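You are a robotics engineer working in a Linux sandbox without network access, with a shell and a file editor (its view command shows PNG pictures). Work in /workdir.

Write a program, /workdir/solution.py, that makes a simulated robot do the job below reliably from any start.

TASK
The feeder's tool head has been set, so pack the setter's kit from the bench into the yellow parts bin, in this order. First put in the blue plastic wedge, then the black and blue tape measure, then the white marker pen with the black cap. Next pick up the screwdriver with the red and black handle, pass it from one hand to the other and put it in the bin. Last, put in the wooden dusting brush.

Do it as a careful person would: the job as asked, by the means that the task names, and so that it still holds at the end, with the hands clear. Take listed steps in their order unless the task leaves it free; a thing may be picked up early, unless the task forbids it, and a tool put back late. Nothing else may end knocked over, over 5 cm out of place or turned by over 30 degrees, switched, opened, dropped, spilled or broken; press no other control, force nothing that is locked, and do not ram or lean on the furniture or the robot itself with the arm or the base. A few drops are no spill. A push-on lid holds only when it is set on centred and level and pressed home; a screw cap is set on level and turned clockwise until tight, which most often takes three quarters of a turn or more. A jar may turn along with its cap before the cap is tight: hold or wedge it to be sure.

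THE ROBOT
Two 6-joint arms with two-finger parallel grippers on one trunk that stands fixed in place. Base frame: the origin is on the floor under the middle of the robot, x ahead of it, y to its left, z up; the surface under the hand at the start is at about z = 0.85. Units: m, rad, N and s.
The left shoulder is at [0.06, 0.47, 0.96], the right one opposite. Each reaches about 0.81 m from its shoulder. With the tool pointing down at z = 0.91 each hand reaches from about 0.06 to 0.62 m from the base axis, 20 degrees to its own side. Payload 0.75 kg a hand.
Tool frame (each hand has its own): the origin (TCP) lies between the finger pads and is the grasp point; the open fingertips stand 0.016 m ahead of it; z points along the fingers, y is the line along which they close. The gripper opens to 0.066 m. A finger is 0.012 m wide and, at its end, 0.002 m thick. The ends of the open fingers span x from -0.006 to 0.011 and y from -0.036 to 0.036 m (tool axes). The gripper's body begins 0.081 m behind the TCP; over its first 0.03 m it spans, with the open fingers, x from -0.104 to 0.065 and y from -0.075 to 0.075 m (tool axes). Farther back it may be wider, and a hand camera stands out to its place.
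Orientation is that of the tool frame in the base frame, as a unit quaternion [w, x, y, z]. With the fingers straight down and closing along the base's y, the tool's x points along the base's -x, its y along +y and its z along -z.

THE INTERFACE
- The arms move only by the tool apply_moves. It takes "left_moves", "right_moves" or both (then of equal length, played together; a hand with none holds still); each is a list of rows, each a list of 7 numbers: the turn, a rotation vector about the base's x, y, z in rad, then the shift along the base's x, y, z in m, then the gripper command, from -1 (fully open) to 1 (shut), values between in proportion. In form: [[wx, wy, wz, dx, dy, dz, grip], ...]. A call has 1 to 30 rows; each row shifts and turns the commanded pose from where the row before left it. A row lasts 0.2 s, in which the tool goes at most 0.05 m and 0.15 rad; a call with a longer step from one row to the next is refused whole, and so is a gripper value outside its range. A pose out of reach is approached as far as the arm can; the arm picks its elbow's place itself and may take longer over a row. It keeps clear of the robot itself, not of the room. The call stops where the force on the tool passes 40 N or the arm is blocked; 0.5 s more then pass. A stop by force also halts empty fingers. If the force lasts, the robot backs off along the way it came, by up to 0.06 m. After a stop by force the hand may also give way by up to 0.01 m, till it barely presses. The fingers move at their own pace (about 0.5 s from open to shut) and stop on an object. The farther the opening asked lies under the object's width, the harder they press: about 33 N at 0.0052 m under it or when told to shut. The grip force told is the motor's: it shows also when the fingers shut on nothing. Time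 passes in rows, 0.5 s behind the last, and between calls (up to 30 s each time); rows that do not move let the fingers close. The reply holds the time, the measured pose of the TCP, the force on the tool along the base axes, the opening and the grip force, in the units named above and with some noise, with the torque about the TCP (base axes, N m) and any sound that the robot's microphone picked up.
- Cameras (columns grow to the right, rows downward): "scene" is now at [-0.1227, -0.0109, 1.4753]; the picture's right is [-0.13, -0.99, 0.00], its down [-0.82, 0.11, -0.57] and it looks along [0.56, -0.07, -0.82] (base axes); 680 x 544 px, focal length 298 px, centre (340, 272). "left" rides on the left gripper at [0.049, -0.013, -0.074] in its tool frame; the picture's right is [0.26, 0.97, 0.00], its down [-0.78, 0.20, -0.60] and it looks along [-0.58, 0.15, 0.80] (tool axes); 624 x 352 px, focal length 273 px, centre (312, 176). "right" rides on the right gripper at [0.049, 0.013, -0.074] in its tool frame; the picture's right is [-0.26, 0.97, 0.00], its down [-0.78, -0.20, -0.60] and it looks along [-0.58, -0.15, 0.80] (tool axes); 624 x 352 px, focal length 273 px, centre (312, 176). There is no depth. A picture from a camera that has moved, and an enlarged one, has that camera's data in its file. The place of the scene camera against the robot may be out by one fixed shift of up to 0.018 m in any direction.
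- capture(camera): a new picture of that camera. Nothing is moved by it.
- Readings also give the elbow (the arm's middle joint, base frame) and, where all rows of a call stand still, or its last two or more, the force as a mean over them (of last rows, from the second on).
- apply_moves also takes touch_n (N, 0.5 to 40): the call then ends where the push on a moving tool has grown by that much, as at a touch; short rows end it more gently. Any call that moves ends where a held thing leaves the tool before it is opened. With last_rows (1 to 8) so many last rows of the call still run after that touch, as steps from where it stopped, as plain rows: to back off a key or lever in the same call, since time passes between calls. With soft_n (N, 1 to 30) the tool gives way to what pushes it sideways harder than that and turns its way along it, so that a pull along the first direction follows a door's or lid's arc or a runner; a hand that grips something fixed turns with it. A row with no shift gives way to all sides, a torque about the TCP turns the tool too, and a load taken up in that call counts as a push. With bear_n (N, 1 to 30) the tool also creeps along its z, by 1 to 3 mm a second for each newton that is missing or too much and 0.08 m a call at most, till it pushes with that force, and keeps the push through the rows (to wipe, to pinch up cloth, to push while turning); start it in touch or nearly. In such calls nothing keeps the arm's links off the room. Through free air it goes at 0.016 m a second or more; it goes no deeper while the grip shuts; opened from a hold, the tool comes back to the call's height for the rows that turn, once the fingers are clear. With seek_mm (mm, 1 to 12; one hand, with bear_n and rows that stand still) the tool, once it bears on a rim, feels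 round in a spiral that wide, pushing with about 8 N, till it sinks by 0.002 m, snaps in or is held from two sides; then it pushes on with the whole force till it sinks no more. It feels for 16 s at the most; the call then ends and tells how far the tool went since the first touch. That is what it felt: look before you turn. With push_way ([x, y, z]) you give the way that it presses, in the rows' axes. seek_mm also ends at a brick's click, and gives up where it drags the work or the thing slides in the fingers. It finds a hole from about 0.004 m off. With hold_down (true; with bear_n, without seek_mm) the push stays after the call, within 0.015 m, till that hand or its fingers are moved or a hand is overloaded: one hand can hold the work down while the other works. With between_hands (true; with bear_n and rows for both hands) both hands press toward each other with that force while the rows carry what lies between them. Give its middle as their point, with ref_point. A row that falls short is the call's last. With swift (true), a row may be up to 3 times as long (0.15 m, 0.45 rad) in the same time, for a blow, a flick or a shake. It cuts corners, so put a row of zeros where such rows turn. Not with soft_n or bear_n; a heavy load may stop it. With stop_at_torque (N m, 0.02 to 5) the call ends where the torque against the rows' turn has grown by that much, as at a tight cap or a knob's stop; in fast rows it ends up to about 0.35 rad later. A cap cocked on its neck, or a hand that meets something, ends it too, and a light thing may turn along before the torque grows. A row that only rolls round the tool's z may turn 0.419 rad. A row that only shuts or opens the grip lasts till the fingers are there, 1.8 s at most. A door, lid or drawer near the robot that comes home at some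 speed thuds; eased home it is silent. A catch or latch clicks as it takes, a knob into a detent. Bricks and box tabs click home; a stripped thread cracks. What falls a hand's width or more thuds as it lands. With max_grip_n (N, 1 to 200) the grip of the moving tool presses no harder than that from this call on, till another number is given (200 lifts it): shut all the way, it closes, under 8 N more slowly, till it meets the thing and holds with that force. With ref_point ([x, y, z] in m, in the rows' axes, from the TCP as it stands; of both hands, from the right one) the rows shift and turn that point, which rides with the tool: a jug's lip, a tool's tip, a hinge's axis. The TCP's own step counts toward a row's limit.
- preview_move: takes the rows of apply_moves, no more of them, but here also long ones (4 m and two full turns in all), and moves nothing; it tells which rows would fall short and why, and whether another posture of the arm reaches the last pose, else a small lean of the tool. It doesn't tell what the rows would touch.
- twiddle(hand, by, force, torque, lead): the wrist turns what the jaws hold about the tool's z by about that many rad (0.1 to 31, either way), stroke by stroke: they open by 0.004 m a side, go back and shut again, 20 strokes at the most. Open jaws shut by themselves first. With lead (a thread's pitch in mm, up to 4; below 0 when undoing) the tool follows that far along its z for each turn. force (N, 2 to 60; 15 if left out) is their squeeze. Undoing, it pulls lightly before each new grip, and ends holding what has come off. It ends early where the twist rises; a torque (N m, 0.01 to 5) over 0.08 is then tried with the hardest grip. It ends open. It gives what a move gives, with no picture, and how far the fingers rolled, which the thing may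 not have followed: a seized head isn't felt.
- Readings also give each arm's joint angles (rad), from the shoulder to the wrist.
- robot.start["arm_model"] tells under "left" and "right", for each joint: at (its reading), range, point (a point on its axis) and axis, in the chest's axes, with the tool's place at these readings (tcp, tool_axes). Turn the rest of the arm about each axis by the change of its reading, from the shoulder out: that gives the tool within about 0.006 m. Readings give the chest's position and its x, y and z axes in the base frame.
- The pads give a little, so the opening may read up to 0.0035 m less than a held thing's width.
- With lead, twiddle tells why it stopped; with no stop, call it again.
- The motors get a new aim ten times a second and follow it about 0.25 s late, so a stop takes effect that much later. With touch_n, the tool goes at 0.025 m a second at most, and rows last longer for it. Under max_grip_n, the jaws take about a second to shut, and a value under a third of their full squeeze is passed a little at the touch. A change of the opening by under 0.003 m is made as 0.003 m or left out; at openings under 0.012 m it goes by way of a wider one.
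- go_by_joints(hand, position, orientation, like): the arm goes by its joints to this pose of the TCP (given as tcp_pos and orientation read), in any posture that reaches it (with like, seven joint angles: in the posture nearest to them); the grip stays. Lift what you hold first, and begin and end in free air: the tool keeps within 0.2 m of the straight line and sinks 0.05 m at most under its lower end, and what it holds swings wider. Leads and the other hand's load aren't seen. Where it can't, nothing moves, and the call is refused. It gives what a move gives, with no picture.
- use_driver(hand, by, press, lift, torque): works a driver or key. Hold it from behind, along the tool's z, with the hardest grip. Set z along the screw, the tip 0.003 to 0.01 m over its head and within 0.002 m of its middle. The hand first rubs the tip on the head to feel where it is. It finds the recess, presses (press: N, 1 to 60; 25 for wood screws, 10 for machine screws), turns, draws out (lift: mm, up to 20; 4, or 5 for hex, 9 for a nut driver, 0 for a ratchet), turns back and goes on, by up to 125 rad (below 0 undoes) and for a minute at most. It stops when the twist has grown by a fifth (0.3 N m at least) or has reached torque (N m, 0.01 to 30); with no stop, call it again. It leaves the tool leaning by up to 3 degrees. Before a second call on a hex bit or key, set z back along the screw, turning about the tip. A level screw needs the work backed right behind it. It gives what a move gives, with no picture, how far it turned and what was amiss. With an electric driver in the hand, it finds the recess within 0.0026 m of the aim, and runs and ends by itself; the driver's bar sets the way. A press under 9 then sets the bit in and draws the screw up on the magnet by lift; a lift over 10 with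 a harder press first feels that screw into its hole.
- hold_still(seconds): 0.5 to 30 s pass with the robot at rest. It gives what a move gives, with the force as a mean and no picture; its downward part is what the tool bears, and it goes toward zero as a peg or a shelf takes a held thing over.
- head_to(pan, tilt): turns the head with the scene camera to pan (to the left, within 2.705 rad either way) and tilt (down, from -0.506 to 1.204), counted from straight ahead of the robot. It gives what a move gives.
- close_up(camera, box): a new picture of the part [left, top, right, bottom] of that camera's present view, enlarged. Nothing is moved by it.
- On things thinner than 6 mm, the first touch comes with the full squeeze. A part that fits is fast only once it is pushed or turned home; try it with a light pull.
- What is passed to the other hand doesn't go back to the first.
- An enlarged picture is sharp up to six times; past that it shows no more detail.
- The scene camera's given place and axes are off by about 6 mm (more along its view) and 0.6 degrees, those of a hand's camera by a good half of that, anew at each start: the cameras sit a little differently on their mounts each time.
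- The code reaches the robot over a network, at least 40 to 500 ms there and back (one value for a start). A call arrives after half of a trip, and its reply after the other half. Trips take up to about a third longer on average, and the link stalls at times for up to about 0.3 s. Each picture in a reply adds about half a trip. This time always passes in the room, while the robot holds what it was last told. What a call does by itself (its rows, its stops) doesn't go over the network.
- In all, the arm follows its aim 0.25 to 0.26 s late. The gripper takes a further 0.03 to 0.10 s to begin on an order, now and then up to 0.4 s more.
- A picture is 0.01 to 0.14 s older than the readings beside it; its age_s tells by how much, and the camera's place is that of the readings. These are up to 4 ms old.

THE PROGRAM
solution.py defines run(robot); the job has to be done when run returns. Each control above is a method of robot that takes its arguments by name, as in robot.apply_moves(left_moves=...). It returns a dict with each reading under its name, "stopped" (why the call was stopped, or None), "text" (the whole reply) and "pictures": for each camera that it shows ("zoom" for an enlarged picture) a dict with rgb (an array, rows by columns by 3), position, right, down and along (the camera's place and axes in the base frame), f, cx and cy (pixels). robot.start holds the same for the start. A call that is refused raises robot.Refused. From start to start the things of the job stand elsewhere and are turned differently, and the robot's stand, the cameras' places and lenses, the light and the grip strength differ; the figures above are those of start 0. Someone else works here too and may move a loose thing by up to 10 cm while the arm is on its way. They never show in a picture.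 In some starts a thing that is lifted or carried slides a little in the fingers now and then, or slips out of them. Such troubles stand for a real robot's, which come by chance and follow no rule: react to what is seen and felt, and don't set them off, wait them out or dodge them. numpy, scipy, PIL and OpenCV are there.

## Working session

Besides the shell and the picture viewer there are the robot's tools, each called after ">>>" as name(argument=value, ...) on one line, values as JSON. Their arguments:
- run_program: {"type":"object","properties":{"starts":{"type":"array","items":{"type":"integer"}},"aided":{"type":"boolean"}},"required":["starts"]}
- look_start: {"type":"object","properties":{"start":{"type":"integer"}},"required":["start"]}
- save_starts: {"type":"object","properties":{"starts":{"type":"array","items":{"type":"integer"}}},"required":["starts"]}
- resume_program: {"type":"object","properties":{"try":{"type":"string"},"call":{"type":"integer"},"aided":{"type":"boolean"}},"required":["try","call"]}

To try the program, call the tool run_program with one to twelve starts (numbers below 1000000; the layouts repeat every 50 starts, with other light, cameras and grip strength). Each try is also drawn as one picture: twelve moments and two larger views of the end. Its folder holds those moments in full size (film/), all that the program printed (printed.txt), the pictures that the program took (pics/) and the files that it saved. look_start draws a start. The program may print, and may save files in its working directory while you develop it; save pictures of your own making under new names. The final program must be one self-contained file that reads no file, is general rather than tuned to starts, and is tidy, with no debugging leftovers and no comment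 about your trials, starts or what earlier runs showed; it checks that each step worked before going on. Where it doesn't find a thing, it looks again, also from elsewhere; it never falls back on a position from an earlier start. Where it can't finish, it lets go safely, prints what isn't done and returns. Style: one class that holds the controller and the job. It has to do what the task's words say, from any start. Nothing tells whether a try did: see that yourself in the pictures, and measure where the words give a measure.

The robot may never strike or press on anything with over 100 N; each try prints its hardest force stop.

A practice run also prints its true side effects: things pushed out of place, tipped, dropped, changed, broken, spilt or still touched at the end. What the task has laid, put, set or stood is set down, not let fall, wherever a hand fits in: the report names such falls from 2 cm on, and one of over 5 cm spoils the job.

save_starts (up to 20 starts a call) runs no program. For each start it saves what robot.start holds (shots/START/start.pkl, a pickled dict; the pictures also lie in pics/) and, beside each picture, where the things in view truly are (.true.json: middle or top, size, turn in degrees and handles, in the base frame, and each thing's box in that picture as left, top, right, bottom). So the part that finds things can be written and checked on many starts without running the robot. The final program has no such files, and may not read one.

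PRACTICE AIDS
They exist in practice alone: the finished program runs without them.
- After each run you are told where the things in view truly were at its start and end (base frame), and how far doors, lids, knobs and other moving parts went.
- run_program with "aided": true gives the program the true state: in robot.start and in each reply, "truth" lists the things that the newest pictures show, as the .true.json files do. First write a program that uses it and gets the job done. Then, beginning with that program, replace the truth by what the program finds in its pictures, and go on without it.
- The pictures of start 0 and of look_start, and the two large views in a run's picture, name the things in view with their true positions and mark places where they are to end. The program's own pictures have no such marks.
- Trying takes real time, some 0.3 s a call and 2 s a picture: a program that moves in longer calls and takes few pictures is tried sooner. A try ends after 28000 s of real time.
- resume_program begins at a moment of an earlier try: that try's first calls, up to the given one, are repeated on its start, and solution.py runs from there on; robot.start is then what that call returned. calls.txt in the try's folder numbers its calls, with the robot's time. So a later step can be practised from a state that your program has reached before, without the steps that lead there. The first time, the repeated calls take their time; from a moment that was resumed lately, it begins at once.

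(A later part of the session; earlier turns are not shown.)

```bash
cd /workdir/dev; cat p6_job.py
```

```text
from p5b_bin import *
#---8<---


# ---------------------------------------------------------------- the job

KIT = {"wedge": "blue wedge", "tape": "tape measure", "marker": "marker pen", "screwdriver": "screwdriver",
       "brush": "dusting brush"}
OTHER = {"left": "right", "right": "left"}
PARKED = {hand: pose([0.25, SHOULDER[hand][1], 1.16]) @ DOWN for hand in OTHER}
SAFE_HEIGHT = BIN_RIM + 0.035
HANDLE_ENDS = [(-0.064, -0.054), (-0.024, -0.014)]      # the two places where the screwdriver is held for the pass
BENCH_TILES = np.array([(x, y) for x in np.arange(0.24, 0.8, TILE) for y in np.arange(-0.64, 0.65, TILE)])

# What is estimated: each arm's joint offsets, the scene camera's shift and turn, each thing's x, y and heading.
SLOTS = {"left": slice(0, 6), "right": slice(6, 12), "scene": slice(12, 18),
         **{name: slice(18 + 3 * i, 21 + 3 * i) for i, name in enumerate(SHAPES)}}
JOINT_DOUBT, JOINT_DRIFT = np.radians([0.8, 0.9, 0.9, 2.2, 2.2, 2.2]), np.radians([0.08, 0.12, 0.12, 0.25, 0.25, 0.25])
SCENE_DOUBT, PLACE_DOUBT = np.array([0.011, 0.011, 0.013, 0.01, 0.01, 0.01]), np.array([0.05, 0.05, 0.3])
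SIGHT_DOUBT = np.array([0.001, 0.001, 0.001, 0.005, 0.005, 0.005])
HOLD_DOUBT = np.array([0.003, 0.001, 0.0015, 0.015, 0.05, 0.015])


class KitPacker:
    """Packs the setter's kit into the parts bin."""

    def __init__(self, robot):
        self.robot, self.readings = robot, robot.start
        self.rng = np.random.default_rng(0)
        self.gaps = dict.fromkeys(OTHER, FULL_GAP)      # the openings last asked for
        self.commands = {}                              # the joint angles last asked for
        self.held = dict.fromkeys(OTHER)                # for each hand, the name and the hold of what it carries
        self.poses = {}                                 # the bin, and the things that lie on the bench
        self.packed = {}                                # the things in the bin, with their poses in its frame
        self.reserved = []                              # places in the bin that are kept for a later thing
        self.felt = []                                  # places in the bin where a load met something unseen
        self.taker = None                               # the hand that the screwdriver has been passed to
        self.regrasps = dict.fromkeys(KIT, 2)           # how often a thing may still be set down for a better hold
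        self.errors = np.zeros(18)
        self.covariance = np.diag(np.concatenate([JOINT_DOUBT, JOINT_DOUBT, SCENE_DOUBT] + [PLACE_DOUBT] * 6) ** 2)
        self.given_mounts = {hand: inverse(self.reported(hand)) @ camera_pose(robot.start["pictures"][hand])
                             for hand in OTHER}
        self.mounts, self.mount_match = dict(self.given_mounts), dict.fromkeys(OTHER, 0.7)
        self.vouched = set()                            # things that a close look misses although they are there
        self.ruled_out = []                             # places where the scene camera took something else for a thing
        self.practised = set()                          # the hands whose cameras have seen the bin
        self.whites = {"left": [], "right": [], "scene": []}
        self.scene = None                               # the scene camera's whole view

    # ------------------------------------------------------------ moving

    def reported(self, hand):
        w, x, y, z = self.readings[hand + "_orientation"]
        return pose(self.readings[hand + "_tcp_pos"], Rotation.from_quat([x, y, z, w]).as_rotvec())

    def joints(self, hand):
        return joints_for(hand, self.reported(hand)) + self.errors[SLOTS[hand]]

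    def tool(self, hand):
        """Where the tool truly is."""
        return forward(hand, self.joints(hand))

    def gap(self, hand):
        return self.readings[hand + "_finger_gap"]

    def holding(self, hand):
        return self.held[hand] is not None and self.gap(hand) > 0.003

    def outer_points(self, hand):
        """The hand and what it carries, as points in the tool frame."""
        points, held = hand_cloud(self.gap(hand)), self.held[hand]
        return np.vstack([points, apply(held.hold, CLOUDS[held.name])]) if held else points

    def send(self, hand, rows):
        """Plays rows of turns and shifts. False if they were stopped or fell short."""
        grip = 1 - 2 * self.gaps[hand] / FULL_GAP
        moves = [[float(value) for value in (*row, grip)] for row in rows]
        self.readings = self.robot.apply_moves(**{hand + "_moves": moves})
        if self.readings["stopped"] is None and "out of reach" not in self.readings["text"]:
            return True
        self.reset_command(hand)
        return False

    def open_to(self, hand, gap):
        """Sets the fingers' opening; 0 grips."""
        self.gaps[hand] = min(gap, FULL_GAP)
        for _ in range(4):
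            before = self.gap(hand)
            self.send(hand, np.zeros((3, 6)))
            if min(abs(self.gap(hand) - before), abs(self.gap(hand) - self.gaps[hand])) < 0.002:
                break

    def reset_command(self, hand):
        """Makes the pose that the arm is told to hold a known one: the pose that it is in."""
        self.commands[hand] = joints_for(hand, self.reported(hand))
        self.readings = self.robot.go_by_joints(hand=hand, position=self.readings[hand + "_tcp_pos"],
                                                orientation=self.readings[hand + "_orientation"],
                                                like=self.readings[hand + "_joint angles"])

    def follow(self, hand, path):
        """Moves through these true poses, each joint's command leading it by what it lags. False if it was stopped."""
        joints = np.vstack([self.joints(hand), joints_for(hand, np.asarray(path))]) - self.errors[SLOTS[hand]]
        ways = np.clip(np.diff(joints, axis=0) / 0.003, -1, 1)
        commands = np.vstack([self.commands[hand], joints + lead(hand, joints, np.vstack([ways[0], ways]))])
        poses = paced(hand, commands)
        self.commands[hand] = commands[-1]
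        for first in range(0, len(poses) - 1, 30):
            part = poses[first:first + 31]
            rows = np.hstack([turn_between(part[:-1], part[1:]), np.diff(part[:, :3, 3], axis=0)])
            if not self.send(hand, rows):
                return False
        return True

    def pressing(self, hand):
        """Whether the tool stays further above its command than friction could hold it."""
        return (self.reported(hand) - forward(hand, self.commands[hand]))[2, 3] > 0.006

    def settle(self, hand, goal, tolerance=0.002):
        """Works off what the soft joints leave of a move."""
        aim = goal
        for _ in range(3):
            if distance(self.tool(hand), goal) < tolerance or self.pressing(hand):
                break
            aim = shifted(aim, np.clip(0.6 * (goal - self.tool(hand))[:3, 3], -0.003, 0.003))
            self.follow(hand, [within_reach(hand, aim, FULL_REACH)])

    def ease_to(self, hand, goal):
        """Goes straight to a pose in short stages, and stops where the tool is held back. Returns what is left."""
        stages = line(hand, self.tool(hand), goal, 0.005)
        for stage in np.vstack([stages[-4::-3][::-1], stages[-3:]]):
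            moved = self.follow(hand, [stage])
            miss = (self.tool(hand) - stage)[:3, 3]
            if not moved or self.pressing(hand) or miss[2] > 0.008 or np.linalg.norm(miss) > 0.02:
                break
        else:
            self.settle(hand, goal)
        if self.pressing(hand) or distance(self.tool(hand), goal) > 0.004:
            self.follow(hand, [self.lifted(hand, 0.003)])
        return distance(self.tool(hand), goal)

    def lifted(self, hand, angle):
        """The tool's pose with the arm raised at the shoulder alone, which takes it off whatever it rests on."""
        return forward(hand, self.joints(hand) - [0, angle, 0, 0, 0, 0])

    def aloft(self, hand, T):
        """T raised till the hand and its load would pass over the bin."""
        for _ in range(3):
            lack = np.maximum(SAFE_HEIGHT - apply(T, self.outer_points(hand))[..., 2].min(-1), 0)
            T = within_reach(hand, shifted(T, np.multiply.outer(lack, UP)))
        return T

    def rise(self, hand):
        self.follow(hand, [self.lifted(hand, 0.025)])
        self.follow(hand, line(hand, self.tool(hand), self.aloft(hand, self.tool(hand)), 0.015))

    def draw_back(self, hand, by):
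        self.follow(hand, line(hand, self.tool(hand), backed(self.tool(hand), by), 0.01))

    def travel(self, hand, goal, clearance=0.03):
        """Goes to a pose in free air, over whatever stands in the way. False if the load was lost or it is stuck."""
        heights = relief(self.poses.items(), 0.7 * clearance)
        for _ in range(3):
            now = self.tool(hand)
            path = forward(hand, np.linspace(self.joints(hand), joints_for(hand, goal), 24))
            if headroom(heights, path, self.outer_points(hand)).min() < clearance:
                first, last = self.aloft(hand, now), self.aloft(hand, goal)
                across = forward(hand, np.linspace(joints_for(hand, first), joints_for(hand, last), 24))
                path = np.vstack([line(hand, now, first, 0.015), self.aloft(hand, across), line(hand, last, goal, 0.015)])
            arrived = self.follow(hand, path)
            if self.held[hand] and not self.holding(hand):
                return False
            if arrived:
                return True
            self.rise(hand)
        return False

    def park(self, hand):
        """Takes a hand out of the way; with a load it stays well over the bench."""
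        goal = self.aloft(hand, shifted(PARKED[hand], [0.13, 0, -0.1])) if self.held[hand] else PARKED[hand]
        if distance(self.tool(hand), goal) > 0.04:
            self.travel(hand, goal)

    # ------------------------------------------------------------ seeing

    def camera(self, view, errors):
        """Where a view was truly taken from, given these errors."""
        own = errors[..., SLOTS[view.source]]
        if view.source == "scene":
            return view.given @ pose(own[..., :3], own[..., 3:])
        return forward(view.source, view.joints + own) @ self.mounts[view.source]

    def hand_view(self, hand):
        view = make_view(self.robot.capture(camera=hand)["pictures"][hand], self.whites[hand])
        view.source, view.joints = hand, joints_for(hand, view.camera @ inverse(self.given_mounts[hand]))
        if self.mount_match[hand] < 0.95 and self.gap(hand) > FULL_GAP - 0.002:
            self.measure_mount(view)
        view.camera = self.mounts[hand]
        for _, points in finger_shape(self.gap(hand), whole=True):
            paint(view.blind, project(view, points))
        view.blind = cv2.dilate(view.blind, np.ones((9, 9), np.uint8))
        self.covariance[SLOTS[hand], SLOTS[hand]] += np.diag(JOINT_DRIFT ** 2)
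        return view

    def measure_mount(self, view):
        """Finds how a hand's camera sits, from the open fingers in its picture."""
        hand = view.source
        view.camera, view.hidden = self.given_mounts[hand], np.ones_like(view.blind)
        view.hidden[:-72, 70:-70] = 0
        seen = fit(view, finger_shape(self.gap(hand)), np.eye(4), [0.002, 0.002, 0.004] + [0.003] * 3,
                   (24, 14, 8, 5, 4), frame=view.camera)
        if seen.matched > self.mount_match[hand]:
            self.mounts[hand], self.mount_match[hand] = inverse(seen.pose) @ view.camera, seen.matched

    def scene_view(self, points=None):
        """The scene camera's picture, enlarged to show these points if any are given."""
        if points is None:
            picture = self.robot.capture(camera="scene")["pictures"]["scene"]
        else:
            pixels, size = project(self.scene, points), np.array(self.scene.blind.shape[::-1])
            half = size / 2 * np.clip((np.ptp(pixels, axis=0) / size).max(), 0.25, 1)
            middle = np.clip((pixels.min(0) + pixels.max(0)) / 2, half, size - half)
            box = [int(edge) for edge in (*(middle - half), *(middle + half))]
            picture = self.robot.close_up(camera="scene", box=box)["pictures"]["zoom"]
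        view = make_view(picture, self.whites["scene"])
        view.source, view.given = "scene", view.camera
        view.camera = self.camera(view, self.errors)
        for hand in OTHER:
            for points in arm_solids(hand, self.joints(hand), self.gap(hand)):
                paint(view.blind, project(view, points))
        view.blind &= cv2.dilate((view.colours["dark"] > 0.1).astype(np.uint8), np.ones((7, 7), np.uint8))
        return view

    def aim(self, view, name):
        """Readies a view for a look at one thing: whatever else is known in it counts as hidden."""
        view.camera, view.hidden = self.camera(view, self.errors), view.blind.copy()
        others = list(self.poses.items())
        others += [(held.name, self.tool(hand) @ held.hold) for hand, held in self.held.items() if held]
        carried = [held.name for held in self.held.values() if held]
        for other, T in others:
            in_front = name != "bin" and name not in carried or other in carried
            if other != name and in_front:
                middle = corners(SHAPES[other]).mean(0)
                paint(view.hidden, project(view, apply(T, middle + (corners(SHAPES[other]) - middle) * 1.06)))

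    def apparent(self, view, name, guess, change):
        """How a thing would appear moved from the guess (shift and turn), were the estimate changed like this."""
        own = change[..., SLOTS[name]]
        P = pivot(shifted(self.poses[name], own * [1, 1, 0]), own * UP)
        seen = view.camera @ inverse(self.camera(view, self.errors + change[..., :18])) @ P
        return np.hstack([(seen - guess)[..., :3, 3], turn_between(guess, seen)])

    def fuse(self, view, name, seen):
        """Improves the whole estimate by a sighting, unless the two contradict each other."""
        noise = (16 if view.source == "scene" else 4) * seen.covariance + np.diag(SIGHT_DOUBT ** 2)
        change = np.zeros(len(self.covariance))
        steps = np.vstack([change, 1e-4 * np.eye(len(change))])
        for _ in range(2):
            values = self.apparent(view, name, seen.guess, change + steps)
            jacobian = (values[1:] - values[0]).T / 1e-4
            miss = seen.reading - values[0] + jacobian @ change
            doubt = jacobian @ self.covariance @ jacobian.T + noise
            gain = self.covariance @ jacobian.T @ np.linalg.inv(doubt)
            change = gain @ miss
        seen.surprise = miss @ np.linalg.solve(doubt, miss)
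        if seen.surprise > 30:
            return False
        self.covariance = self.covariance - gain @ doubt @ gain.T
        self.errors = self.errors + change[:18]
        for other, P in self.poses.items():
            self.poses[other] = pivot(shifted(P, change[SLOTS[other]] * [1, 1, 0]), change[SLOTS[other]] * UP)
< truncated lines 271-536 >
...hand, held.name, held.hold, bench, x, y, yaw, slope, roll)[1] + 0.1 * np.maximum(0.34 - x, 0)
                    + 0.3 * grasp_cost(taker, bench, G, 0) + 0.01 * pitch ** 2 + 0.02 * roll ** 2 + 0.005 * np.abs(y))

        ranges = [(-0.6, 0.6), (-1, 1), (0.26, 0.48), (-0.45, 0.45), (-3.3, 3.3), (-0.3, 0.3), (-0.3, 0.3)]
        best, total = minimise(cost, ranges, self.rng)
        return placing(hand, held.name, held.hold, bench, *best[2:, None])[0][0] if total < 0.04 else None

    def plan_pass(self, giver):
        """Where the hands meet: the giver's pose, and the taker's pose on the screwdriver."""
        taker, hold = OTHER[giver], self.held[giver].hold
        gripped, here = pinched(hold), self.tool(giver)[:3, 3]
        spans = [(low, high) for low, high in ((-0.08, gripped - 0.038), (gripped + 0.038, -0.01)) if low < high]
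        onward = self.plan_hold(taker, "screwdriver", spans)
        new_hold, rolls = onward.hold, np.radians(np.arange(0, 361, 10))
        room = room_between_hands(hold, new_hold, rolls)
        heights = np.maximum(relief(self.poses.items(), 0.03), CLUTTER)
        sweep = np.vstack([cloud(HAND_BODY + finger_shape(FULL_GAP), 120) - back * UP for back in (0, 0.04, 0.08, 0.12)])

        def meeting(x, y, z, yaw, slope, roll, between):
            S = pose(np.stack([x, y, z], -1)) @ about(2, yaw) @ about(1, slope) @ pose([0.05, 0, 0]) @ about(0, roll)
            return {giver: S @ inverse(hold), taker: S @ about(0, between) @ inverse(new_hold)}

        def cost(x, y, z, yaw, slope, roll, between):
            poses = meeting(x, y, z, yaw, slope, roll, between)
            total = 3 * np.maximum(0.018 - np.interp(between, rolls, room), 0) + 0.02 * slope ** 2
            total += 0.1 * (z - BENCH) + 0.25 * np.maximum(0.36 - x, 0)
            total += 3 * np.maximum(0.04 - headroom(heights, poses[giver] @ hold, CLOUDS["screwdriver"]), 0)
            for hand, T in poses.items():
                total += strain(hand, T) + strain(hand, backed(T, 0.12)) + 0.02 * np.maximum(0.3 - joint_room(hand, T), 0)
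                total += 3 * np.maximum(0.035 - headroom(heights, T, sweep), 0)
                total += 0.1 * np.maximum(0.4 + T[..., 1, 2] * np.sign(SHOULDER[hand][1]), 0)
                total += 0.3 * np.maximum(0.35 + T[..., 2, 2], 0)
            way = here + np.multiply.outer([0.4, 0.6, 0.8, 1, 1, 1], np.stack([x, y, z], -1) - here)
            over_bin = (BIN_INSIDE + 0.05 - np.abs(apply(inverse(self.poses["bin"]), way)[..., :2])).min(-1)
            return total + 0.06 * np.maximum(over_bin, 0).sum(0)

        ranges = [(0.28, 0.58), (-0.35, 0.35), (0.92, 1.15), (-3.2, 3.2), (-0.5, 0.5), (-3.2, 3.2), (0, 2 * np.pi)]
        best, total = minimise(cost, ranges, self.rng)
        poses = meeting(*best)
        return Record(giver=poses[giver], on_thing=inverse(poses[giver] @ hold) @ poses[taker], onward=onward, cost=total, best=best)

    def choose_grasp(self, name):
        """The best grasp of either hand."""
        spans = {hand: np.linalg.norm(self.poses[name][:3, 3] - SHOULDER[hand]) for hand in OTHER}
        plans = []
        for hand in sorted(OTHER, key=lambda hand: (name == "screwdriver" and hand != self.taker, spans[hand])):
            if spans[hand] < 0.78 and not any(plan.cost < EASY_FALL for plan in plans):
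                plans += [plan for plan in [self.plan_grasp(hand, name)] if plan.possible]
                if plans and name == "screwdriver" and self.taker:
                    break
        if not plans:
            raise RuntimeError(f"neither hand can get at the {KIT[name]}")
        return min(plans, key=lambda plan: plan.cost)

    # ------------------------------------------------------------ handling

    def take_up(self, hand, name, hold):
        """Notes a hand's load: how it was gripped, and how it was last seen to sit."""
        self.held[hand] = Record(name=name, gripped=hold, hold=hold)

    def approach(self, name, plan):
        """Comes down over a thing with two looks at it. False if it or the bin isn't where the plan needs it."""
        hand = plan.hand
        top = apply(self.poses[name], CLOUDS[name])[:, 2].max()
        for aside, height in ((0.03, 0.1), (0.005, 0.04)):
            G = self.poses[name] @ plan.on_thing
            T, ahead = G, np.array([-aside, 0, top + height - G[2, 3]])
            for _ in range(3):
                T = within_reach(hand, shifted(T, G[:3, 3] - apply(T, [ahead])[0]))
            room = headroom(relief(self.poses.items(), 0.012), T, hand_cloud(FULL_GAP))
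            self.travel(hand, within_reach(hand, shifted(T, max(0.015 - room, 0) * UP)), clearance=height / 4)
            if height > 0.05:
                self.locate("bin", self.bin_close_up())
            view = self.hand_view(hand)
            self.take_stock(view, name)
            if not self.locate(name, view) and name not in self.vouched:
                self.recheck(hand, name)
                return False
            if any(distance(self.poses[key], P) > 0.02 or angle_between(self.poses[key], P) > 0.2
                   for key, P in plan.planned_for.items()):
                return False
        return True

    def pick(self, name):
        """Picks a thing up from the bench. Returns the hand that has it, or None."""
        if name not in self.poses:
            self.find(name)
        plan = self.choose_grasp(name)
        hand = plan.hand
        self.park(OTHER[hand])
        if hand not in self.practised:
            self.view_bin(hand, 3)
        self.open_to(hand, FULL_GAP)
        if not self.approach(name, plan):
            return None
        G = self.poses[name] @ plan.on_thing
        self.open_to(hand, plan.gap)
        self.follow(hand, [within_reach(hand, shifted(G, (self.tool(hand) - G)[2, 3] * UP), FULL_REACH)])
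        if self.ease_to(hand, G) < 0.008:
            missed = (inverse(G) @ self.tool(hand))[:3, 3] * [1, 0, 1]
            self.open_to(hand, 0)
            if abs(self.gap(hand) - plan.width) < 0.009:
                self.take_up(hand, name, shifted(plan.hold, -missed))
                del self.poses[name]
                self.follow(hand, line(hand, self.tool(hand), within_reach(hand, shifted(G, 0.06 * UP)), 0.015))
                return hand if self.check_hold(hand) else None
            self.open_to(hand, plan.gap)
        self.rise(hand)
        self.survey()
        return None

    def set_down(self, hand, taker):
        """Lays a hand's load on the bench, within the taker's reach. False if there is no place for it."""
        held, goal = self.held[hand], self.plan_setting_down(hand, taker)
        if goal is None:
            return False
        if self.travel(hand, within_reach(hand, shifted(goal, 0.05 * UP))) and self.check_hold(hand):
            lowest = apply(goal, self.outer_points(hand))[:, 2].min()
            self.ease_to(hand, within_reach(hand, shifted(goal, (BENCH + 0.001 - lowest) * UP), FULL_REACH))
            if self.holding(hand):
                self.poses[held.name] = settled(held.name, self.let_go(hand, self.gap(hand) + 0.02), relief([], 0))
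                self.forget_place(held.name)
        return True

    def regrasp(self, hand, cost):
        """Lays a load down again if it would go into the bin clearly better with a fresh hold. True if it did."""
        name = self.held[hand].name
        if self.regrasps[name] == 0:
            return False
        hands = [hand] if name == "screwdriver" else OTHER
        best = min((self.plan_hold(taker, name, [HOLDS[name].span]) for taker in hands), key=lambda plan: plan.cost)
        if best.cost > cost - 0.008:
            return False
        self.regrasps[name] -= 1
        return self.set_down(hand, OTHER[hand] if name == "screwdriver" and not self.taker else best.hand)

    def pass_on(self, giver):
        """Passes the screwdriver to the other hand. Returns that hand, or None."""
        taker, held = OTHER[giver], self.held[giver]
        self.park(taker)
        if taker not in self.practised:
            self.view_bin(taker, 3)
            self.park(taker)
        self.open_to(taker, FULL_GAP)
        for _ in range(4):
            plan, planned_hold, B = self.plan_pass(giver), held.hold, self.poses["bin"]
            if plan.onward.fall > 0.06 and self.regrasp(giver, plan.onward.cost) or not self.travel(giver, plan.giver):
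                return None
            self.settle(giver, plan.giver, 0.005)
            self.locate("bin", self.bin_close_up())
            if not self.check_hold(giver):
                return None
            if (distance(held.hold, planned_hold) > 0.012 or angle_between(held.hold, planned_hold) > 0.2
                    or distance(self.poses["bin"], B) > 0.02):
                continue
            if self.reach_for_offer(taker, plan.on_thing):
                self.take_up(taker, held.name, inverse(plan.on_thing))
                self.held[giver], self.taker = None, taker
                self.open_to(giver, FULL_GAP)
                self.draw_back(giver, 0.12)
                self.park(giver)
                return taker if self.check_hold(taker) else None
            self.open_to(taker, FULL_GAP)
            self.draw_back(taker, 0.1)
            self.park(taker)
            if not self.holding(giver):
                return None
        raise RuntimeError("the screwdriver can't be passed to the other hand")

    def reach_for_offer(self, taker, on_thing):
        """Grips what the other hand holds out, after a close look at it. True if the fingers have it."""
        giver = OTHER[taker]
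        held = self.held[giver]
        offered = self.tool(giver) @ held.hold
        self.travel(taker, backed(offered @ on_thing, 0.12))
        self.follow(taker, [backed(offered @ on_thing, 0.05)])
        self.settle(taker, backed(offered @ on_thing, 0.05))
        view = self.hand_view(taker)
        view.camera, view.hidden = self.camera(view, self.errors), view.blind
        for _, points in finger_shape(self.gap(giver), whole=True):
            paint(view.hidden, project(view, apply(self.tool(giver), before_lens(view, self.tool(giver), points))))
        seen = held.offer = sight(view, held.name, offered, [0.005, 0.005, 0.005, 0.03, 0.03, 0.03])
        goal = (seen.pose if seen.quality > 0.4 else offered) @ on_thing
        self.settle(taker, backed(goal, 0.04))
        if not self.holding(giver) or self.ease_to(taker, goal) > 0.008:
            return False
        self.open_to(taker, 0)
        return 0.02 < self.gap(taker) < 0.04

    def put_in(self, hand):
        """Sets a hand's load down in the bin. False if the load was lost, or laid on the bench for a better hold."""
        held, self.felt = self.held[hand], []
        for attempt in range(7):
            margin = 0.006 + 0.0005 * attempt
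            plan = self.plan_placing(hand, margin)
            if (plan.fall > EASY_FALL or plan.cost > 0.08) and self.regrasp(hand, plan.cost):
                return False
            if plan.cost > 0.15:
                break
            if not self.travel(hand, self.aloft(hand, plan.goal)) or not self.check_hold(hand):
                return False
            if not self.locate("bin", self.bin_close_up(), held.view):
                self.park(hand)
                if not self.locate("bin", self.bin_close_up()):
                    self.survey()
                continue
            final = self.plan_placing(hand, margin, near=plan)
            over = self.aloft(hand, final.goal)
            if final.cost > plan.cost + 0.012 or distance(over, self.tool(hand)) > 0.05:
                continue
            self.follow(hand, [over])
            self.settle(hand, over)
            short = self.ease_to(hand, final.goal)
            if not self.check_hold(hand):
                return False
            self.locate("bin", self.bin_close_up())
            P, in_bin = self.tool(hand) @ held.hold, inverse(self.poses["bin"])
            within = np.all(np.abs(apply(in_bin @ P, CLOUDS[held.name])[:, :2]) < BIN_INSIDE + 0.012)
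            allowed = max(SAFE_FALL, final.fall + 0.006) + 0.01 * max(attempt - 2, 0)
            if within and P[2, 3] - final.pit.lowest < allowed:
                floor = self.bin_floor(self.packed)
                self.packed[held.name] = in_bin @ settled(held.name, self.let_go(hand, final.pit.gap), floor)
                return True
            if within and short > 0.004:
                self.felt.append((held.name, in_bin @ shifted(P, -np.ptp(CLOUDS[held.name][:, 2]) * UP)))
            self.rise(hand)
            if not self.check_hold(hand):
                return False
        raise RuntimeError(f"the {KIT[held.name]} doesn't go into the bin")

    def let_go(self, hand, gap):
        """Opens the fingers just so far and draws the hand away. Returns the pose in which the load was let go."""
        P = self.tool(hand) @ self.held[hand].hold
        self.open_to(hand, gap)
        self.held[hand] = None
        self.draw_back(hand, 0.03)
        self.rise(hand)
        return P

    def pack(self, name):
        """Gets one thing into the bin, starting over from wherever it is after a step that failed."""
        self.reserve_room(name)
        for _ in range(12):
            hand = next((hand for hand in OTHER if self.held[hand]), None) or self.pick(name)
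            if hand and name == "screwdriver" and hand != self.taker:
                hand = self.pass_on(hand)
            if hand and self.put_in(hand):
                if self.inspect(hand, name) or not self.survey(name):
                    return
                del self.packed[name]
            for hand in OTHER:
                if self.held[hand] and not self.holding(hand):
                    self.held[hand] = None
                    self.open_to(hand, FULL_GAP)
                    if not self.survey(name) and self.inspect(hand, name):
                        print(f"The {KIT[name]} slipped out of the fingers into the bin.")
                        return
        raise RuntimeError(f"the {KIT[name]} keeps getting away")

    def run(self):
        try:
            for hand in OTHER:
                self.reset_command(hand)
                self.park(hand)
            self.readings = self.robot.head_to(pan=0.0, tilt=0.85)
            self.scene = self.scene_view()
            if not self.discover(self.scene, "bin", BENCH_TILES):
                self.find("bin")
            self.survey("wedge", "brush", "screwdriver", "marker", "tape")
            for name in KIT:
                self.pack(name)
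        except (RuntimeError, self.robot.Refused) as trouble:
            print(f"Stopped: {trouble}. Not packed:", ", ".join(KIT[name] for name in KIT if name not in self.packed))
            for hand in OTHER:
                if self.holding(hand):
                    self.set_down(hand, hand)
        for hand in OTHER:
            self.park(hand)


def run(robot):
    KitPacker(robot).run()
```

```bash
cd /workdir/dev; sed -n 268,540p p6_job.py
```

```text
        self.errors = self.errors + change[:18]
        for other, P in self.poses.items():
            self.poses[other] = pivot(shifted(P, change[SLOTS[other]] * [1, 1, 0]), change[SLOTS[other]] * UP)
        return True

    def forget_place(self, name):
        """Makes a thing's place as uncertain as before it was first seen."""
        self.covariance[SLOTS[name], :] = self.covariance[:, SLOTS[name]] = 0
        self.covariance[SLOTS[name], SLOTS[name]] = np.diag(PLACE_DOUBT ** 2)

    def accept(self, view, name, seen):
        """Takes a sighting in; if it isn't where the thing was thought to be, the thing has been moved."""
        if name in self.poses and self.fuse(view, name, seen):
            return True
        before = dict(self.poses), self.covariance.copy()
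        self.poses[name] = seen.guess
        self.forget_place(name)
        if self.fuse(view, name, seen):
            return True
        self.poses, self.covariance = before
        return False

    def spread(self, view):
        """How far a thing may appear shifted and turned from where it is looked for."""
        own = np.diag(self.covariance)[SLOTS[view.source]]
        lean = 0.02 + np.sqrt(own[3:].mean())
        return np.array([0.012, 0.012, 0.2 * lean, lean, lean, 0.12])

    def confirm(self, view, name):
        """Looks for a thing just where it is thought to be."""
        self.aim(view, name)
        seen = sight(view, name, self.poses[name], self.spread(view))
        if seen.quality < 0.65 or seen.shown < 0.25:
            return False
        return self.accept(view, name, seen) if seen.shown > 0.55 else self.fuse(view, name, seen)

    def discover(self, view, name, places):
        """Looks for a thing around these places, lying in any way."""
        self.aim(view, name)
        rests = resting_poses(name)
        seen = search(view, name, rests[:1], places, self.spread(view))
        if len(rests) > 1 and (seen is None or seen.quality < 0.7):
            seen = search(view, name, rests, places, self.spread(view))
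        if seen is None or seen.quality < 0.58 or seen.shown < 0.55:
            return False
        mistaken = any(other == name and distance(seen.pose, P) < 0.02 for other, P in self.ruled_out)
        return not (mistaken and view.source == "scene") and self.accept(view, name, seen)

    def locate(self, name, *views):
        """Looks for a thing where it was, and then as far around as someone may have moved it."""
        around = self.poses[name][:2, 3] + TILE / 2 * np.array([(-1, -1), (-1, 1), (1, -1), (1, 1)])
        return (any([self.confirm(view, name) for view in views])
                or any(self.discover(view, name, around) for view in views))

    def take_stock(self, view, *apart_from):
        """Uses whichever known things a view shows to improve the estimate."""
        for name in list(self.poses):
            if name not in apart_from:
                self.confirm(view, name)

    def survey(self, *names):
        """Looks over both halves of the bench with the arms out of the way. True if these things are found."""
        for hand in OTHER:
            self.park(hand)
        for sides in ((-0.08, 0.62), (-0.62, 0.08)):
            view = self.scene_view(block((0.25, 0.75), sides, [BENCH]))
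            places = BENCH_TILES[np.abs(BENCH_TILES[:, 1] - np.mean(sides)) < 0.42]
            for name in list(self.poses):
                if sides[0] < self.poses[name][1, 3] < sides[1]:
                    self.locate(name, view)
            for name in names:
                if name not in self.poses:
                    self.discover(view, name, places)
        return all(name in self.poses for name in names)

    def lookouts(self, hand, spot):
        """Poses from which a hand's camera looks down on a spot of the bench, well apart and the best first."""
        toward = np.arctan2(*(SHOULDER[hand][:2] - spot)[::-1])
        lean, yaw = (grid.ravel() for grid in np.meshgrid(np.arange(0, 0.9, 0.04), np.arange(-np.pi, np.pi, 0.2)))
        rays = pose([*spot, BENCH]) @ about(2, toward) @ about(1, lean) @ about(2, yaw) @ DOWN @ pose(-0.34 * UP)
        poses = rays @ inverse(self.mounts[hand] @ about(0, 0.22))
        costs = strain(hand, poses) + 0.02 * lean + 0.02 * np.maximum(0.3 - joint_room(hand, poses), 0)
        costs += np.maximum(SAFE_HEIGHT - apply(poses, hand_cloud(FULL_GAP))[..., 2].min(-1), 0)
        while costs.min() < 0.03:
            best = costs.argmin()
            costs[np.cos(yaw - yaw[best]) > 0.6] = np.inf
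            yield poses[best]

    def find(self, name):
        """Looks for a thing everywhere: with the scene camera, then from above with the hands' cameras."""
        self.survey(name)
        spots = np.array([(x, y) for y in (0.12, -0.12, 0.36, -0.36, 0.58, -0.58) for x in (0.6, 0.36)])
        if "bin" in self.poses:
            spots = spots[np.argsort(np.linalg.norm(spots - self.poses["bin"][:2, 3] - [0.12, 0], axis=1))]
        for spot in spots:
            if name in self.poses:
                return
            hand = "left" if spot[1] > 0 else "right"
            self.park(OTHER[hand])
            for T in itertools.islice(self.lookouts(hand, spot), 1):
                self.travel(hand, T)
                view = self.hand_view(hand)
                self.take_stock(view)
                self.discover(view, name, BENCH_TILES[np.linalg.norm(BENCH_TILES - spot, axis=1) < 0.3])
        if name not in self.poses:
            raise RuntimeError(f"the {KIT.get(name, name)} is nowhere to be seen")

    def recheck(self, hand, name):
        """Looks from above for a thing that a close look has missed; if it isn't there, it has to be found anew."""
        before = self.poses[name]
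        for T in itertools.islice(self.lookouts(hand, before[:2, 3]), 3):
            self.travel(hand, T)
            if self.locate(name, self.hand_view(hand)):
                if distance(self.poses[name], before) < 0.015:
                    self.vouched.add(name)
                return
        self.ruled_out.append((name, self.poses.pop(name)))

    def bin_close_up(self):
        """The scene camera's picture of the bin and of where it may have been moved to."""
        return self.scene_view(self.poses["bin"][:3, 3] + block((-0.17, 0.17), (-0.2, 0.2), [0]))

    def view_bin(self, hand, count):
        """Views of the bin from above with an empty hand, which also tell that arm's errors."""
        self.park(OTHER[hand])
        self.open_to(hand, FULL_GAP)
        views = []
        for T in itertools.islice(self.lookouts(hand, self.poses["bin"][:2, 3]), count):
            self.travel(hand, T)
            views.append(self.hand_view(hand))
            if self.locate("bin", views[-1]):
                self.practised.add(hand)
            self.take_stock(views[-1], "bin")
        return views

    def bin_floor(self, names):
        """The height map of the bin's floor with these of its contents, without the walls."""
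        return relief([(name, self.poses["bin"] @ self.packed[name]) for name in names], 0.002, BIN_FLOOR)

    def inspect(self, hand, name):
        """Looks into the bin from above and from the head, and notes how things lie. False if this one isn't seen."""
        views = self.view_bin(hand, 2)
        self.park(hand)
        views.append(self.bin_close_up())
        self.locate("bin", views[-1])
        B = self.poses["bin"]
        for view in views:
            view.camera = self.camera(view, self.errors)
            prepare(view, B, distance(view.camera, shifted(B, -0.05 * UP)))
            view.hidden = view.blind | ~view.on_bin | (silhouette(view, B, BIN_MOUTH) == 0)
        contents, evidence = {name: np.eye(4), **self.packed}, {}
        for each in [*contents, name]:
            contents[each], evidence[each] = lay(views, B, each, contents, self.rng)
        self.packed.update({each: contents[each] for each in contents if evidence[each] > (0.8 if each == name else 0.3)})
        return evidence[name] > 0.8

    def check_hold(self, hand):
        """Tells whether a hand still has its load, and measures how that now sits between the fingers."""
        if not self.holding(hand):
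            return False
        held, view = self.held[hand], self.hand_view(hand)
        view.hidden, held.view = view.blind, view

        def outlined(guess):
            seen = fit(view, SHAPES[held.name], guess, HOLD_DOUBT, (30, 20, 14, 9, 7, 6), np.eye(4))
            return seen.pose, judge(view, held.name, seen).quality * (held.name != "marker")

        hold, quality = outlined(held.gripped)
        if quality < 0.75:
            B = inverse(self.tool(hand)) @ self.poses["bin"]
            prepare(view, B, 0.08)
            contents = [(name, B @ T) for name, T in self.packed.items()]
            slid, better = seat(view, held.name, held.hold, contents, self.rng)
            refined, new_quality = outlined(slid)
            if new_quality > max(quality + 0.12, 0.5):
                hold = held.gripped = refined
            elif quality < 0.5:
                hold = slid if better > 0.08 or held.name == "marker" else held.hold
        held.hold, held.quality = hold, quality
        return True

    # ------------------------------------------------------------ planning

    def pit(self, name, width, margin=0.006):
        """What the planning of a placing needs to know of the bin and its contents."""
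        B = self.poses["bin"]
        contents = [(other, B @ T) for other, T in [*self.packed.items(), *self.felt, *self.reserved]]
        return Record(pose=B, heights=np.maximum(relief([("bin", B)], margin), relief(contents, 0.002)),
                      inside=BIN_INSIDE - 0.003, gap=width + 0.008,
                      lowest=min(rest[2, 3] for rest in resting_poses(name)) + BIN_FLOOR - BENCH,
                      aside={"wedge": 0.03, "tape": 0.25}.get(name, 0), lengthwise=0.005 * (name == "wedge"))

    def plan_hold(self, hand, name, spans):
        """The hold, within one of these spans, with which a hand would best set a thing down in the bin."""
        pit = self.pit(name, width_between_fingers(name, fresh_hold(name, np.mean(spans), 0, 0)))

        def cost(along, pitch, flip, *place):
            return placing(hand, name, fresh_hold(name, along, pitch, flip), pit, *place)[1] + hold_cost(name, along, pitch)

        plans = [minimise(cost, [span, (-0.7, 0.7), (-1, 1)] + PLACE_RANGES, self.rng) for span in spans]
        best, total = min(plans, key=lambda plan: plan[1])
        hold = fresh_hold(name, *best[:3])
        T, _, fall = placing(hand, name, hold, pit, *best[3:, None])
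        return Record(hand=hand, cost=total, hold=hold, fall=fall[0], let_go=T[0] @ hold)

    def reserve_room(self, name):
        """Keeps room in the bin: the tall tape measure stays off the screwdriver's lane, the wedge off the tape's spot."""
        self.reserved = []
        if name in ("wedge", "tape"):
            taker = "right" if self.poses.get("screwdriver", PARKED["right"])[1, 3] > 0 else "left"
            self.reserve("screwdriver", self.plan_hold(taker, "screwdriver", HANDLE_ENDS))
        if name == "wedge":
            plans = [self.plan_hold(hand, "tape", [HOLDS["tape"].span]) for hand in OTHER]
            self.reserve("tape", min(plans, key=lambda plan: plan.cost + 0.005 * (plan.hand == taker)))

    def reserve(self, name, plan):
        self.reserved = [(name, inverse(self.poses["bin"]) @ settled(name, plan.let_go, self.bin_floor([])))]

    def plan_grasp(self, hand, name):
        """The grasp that suits the thing's place on the bench and its way from there into the bin."""
        P, span, onward = self.poses[name], HOLDS[name].span, 0.0
        to_pass = name == "screwdriver" and hand != self.taker
        if to_pass:
            taking = self.plan_hold(OTHER[hand], name, HANDLE_ENDS)
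            end = HANDLE_ENDS[0][0] if pinched(taking.hold) > np.mean(span) else HANDLE_ENDS[1][1]
            span, onward = (end - 0.001, end + 0.001), taking.cost
        width = width_between_fingers(name, grasp_poses(name, P, np.mean(span)[None], *np.zeros((3, 1)))[1][0])
        others = relief([(other, T) for other, T in self.poses.items() if other != name], 0.008)
        bench = Record(gap=min(width + 0.028, FULL_GAP), heights=np.maximum(others, relief([(name, P)], 0.004)))
        bench.cluttered, pit = np.maximum(bench.heights, CLUTTER), self.pit(name, width)

        def cost(along, pitch, roll, flip, *place):
            G, hold = grasp_poses(name, P, along, pitch, roll, flip)
            total = grasp_cost(hand, bench, G, roll) + hold_cost(name, along, pitch)
            return total + placing(hand, name, hold, pit, *place)[1] if place else total

        ranges = [span, (-0.8, 0.8), (-0.45, 0.45), (-1, 1)]
        best, total = minimise(cost, ranges if to_pass else ranges + PLACE_RANGES, self.rng)
        if total > 0.12:
            best = minimise(cost, ranges, self.rng)[0]
        G, hold = (poses[0] for poses in grasp_poses(name, P, *best[:4, None]))
        return Record(hand=hand, cost=total + onward, onward=onward, on_thing=inverse(P) @ G, hold=hold, gap=bench.gap,
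                      width=width_between_fingers(name, hold), possible=grasp_cost(hand, bench, G, 0) < 0.05,
                      planned_for={key: self.poses[key] for key in (name, "bin")}, best=best)

    def plan_placing(self, hand, margin, near=None):
        """The tool's pose for setting its load down in the bin; near is an earlier plan to stay close to."""
        held = self.held[hand]
        pit = self.pit(held.name, self.gap(hand) + 0.002, margin)
        ranges = PLACE_RANGES if near is None else near.best[:, None] + np.outer([0.012, 0.012, 0.15, 0.2, 0.15], [-1, 1])
        best, cost = minimise(lambda *place: placing(hand, held.name, held.hold, pit, *place)[1], ranges, self.rng,
                              rounds=60 if near is None else 25)
        goal, _, fall = placing(hand, held.name, held.hold, pit, *best[:, None])
        return Record(best=best, cost=cost, goal=goal[0], fall=fall[0], pit=pit)

    def plan_setting_down(self, hand, taker):
        """The tool's pose for laying its load on a bare part of the bench where the taker can pick it up, or None."""
        held = self.held[hand]
        cells = np.dstack([CELLS, np.full(GRID_SIZE, BENCH)])
        bare = np.max([sample(view.colours["white"], project(view, cells)) for view in (self.scene, self.scene_view())], 0)
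        bare = cv2.medianBlur((bare > 0.5).astype(np.uint8), 5) & (CELLS[..., 0] < 0.5)
        heights = np.maximum(widened(np.where(bare, BENCH, BENCH + 0.02).astype(np.float32), 0.015),
                             relief(self.poses.items(), 0.025))
        bench = Record(pose=np.eye(4), heights=heights, cluttered=np.maximum(heights, CLUTTER), inside=np.ones(2),
                       gap=FULL_GAP, lowest=resting_poses(held.name)[0][2, 3], aside=0, lengthwise=0)

        def cost(pitch, flip, x, y, yaw, slope, roll):
            G = pose(np.stack([x, y, 0 * x + BENCH + 0.012], -1)) @ about(2, yaw) @ gripping(np.zeros(3), pitch, flip)
            return (placing(hand, held.name, held.hold, bench, x, y, yaw, slope, roll)[1] + 0.1 * np.maximum(0.34 - x, 0)
                    + 0.3 * grasp_cost(taker, bench, G, 0) + 0.01 * pitch ** 2 + 0.02 * roll ** 2 + 0.005 * np.abs(y))

        ranges = [(-0.6, 0.6), (-1, 1), (0.26, 0.48), (-0.45, 0.45), (-3.3, 3.3), (-0.3, 0.3), (-0.3, 0.3)]
        best, total = minimise(cost, ranges, self.rng)
```

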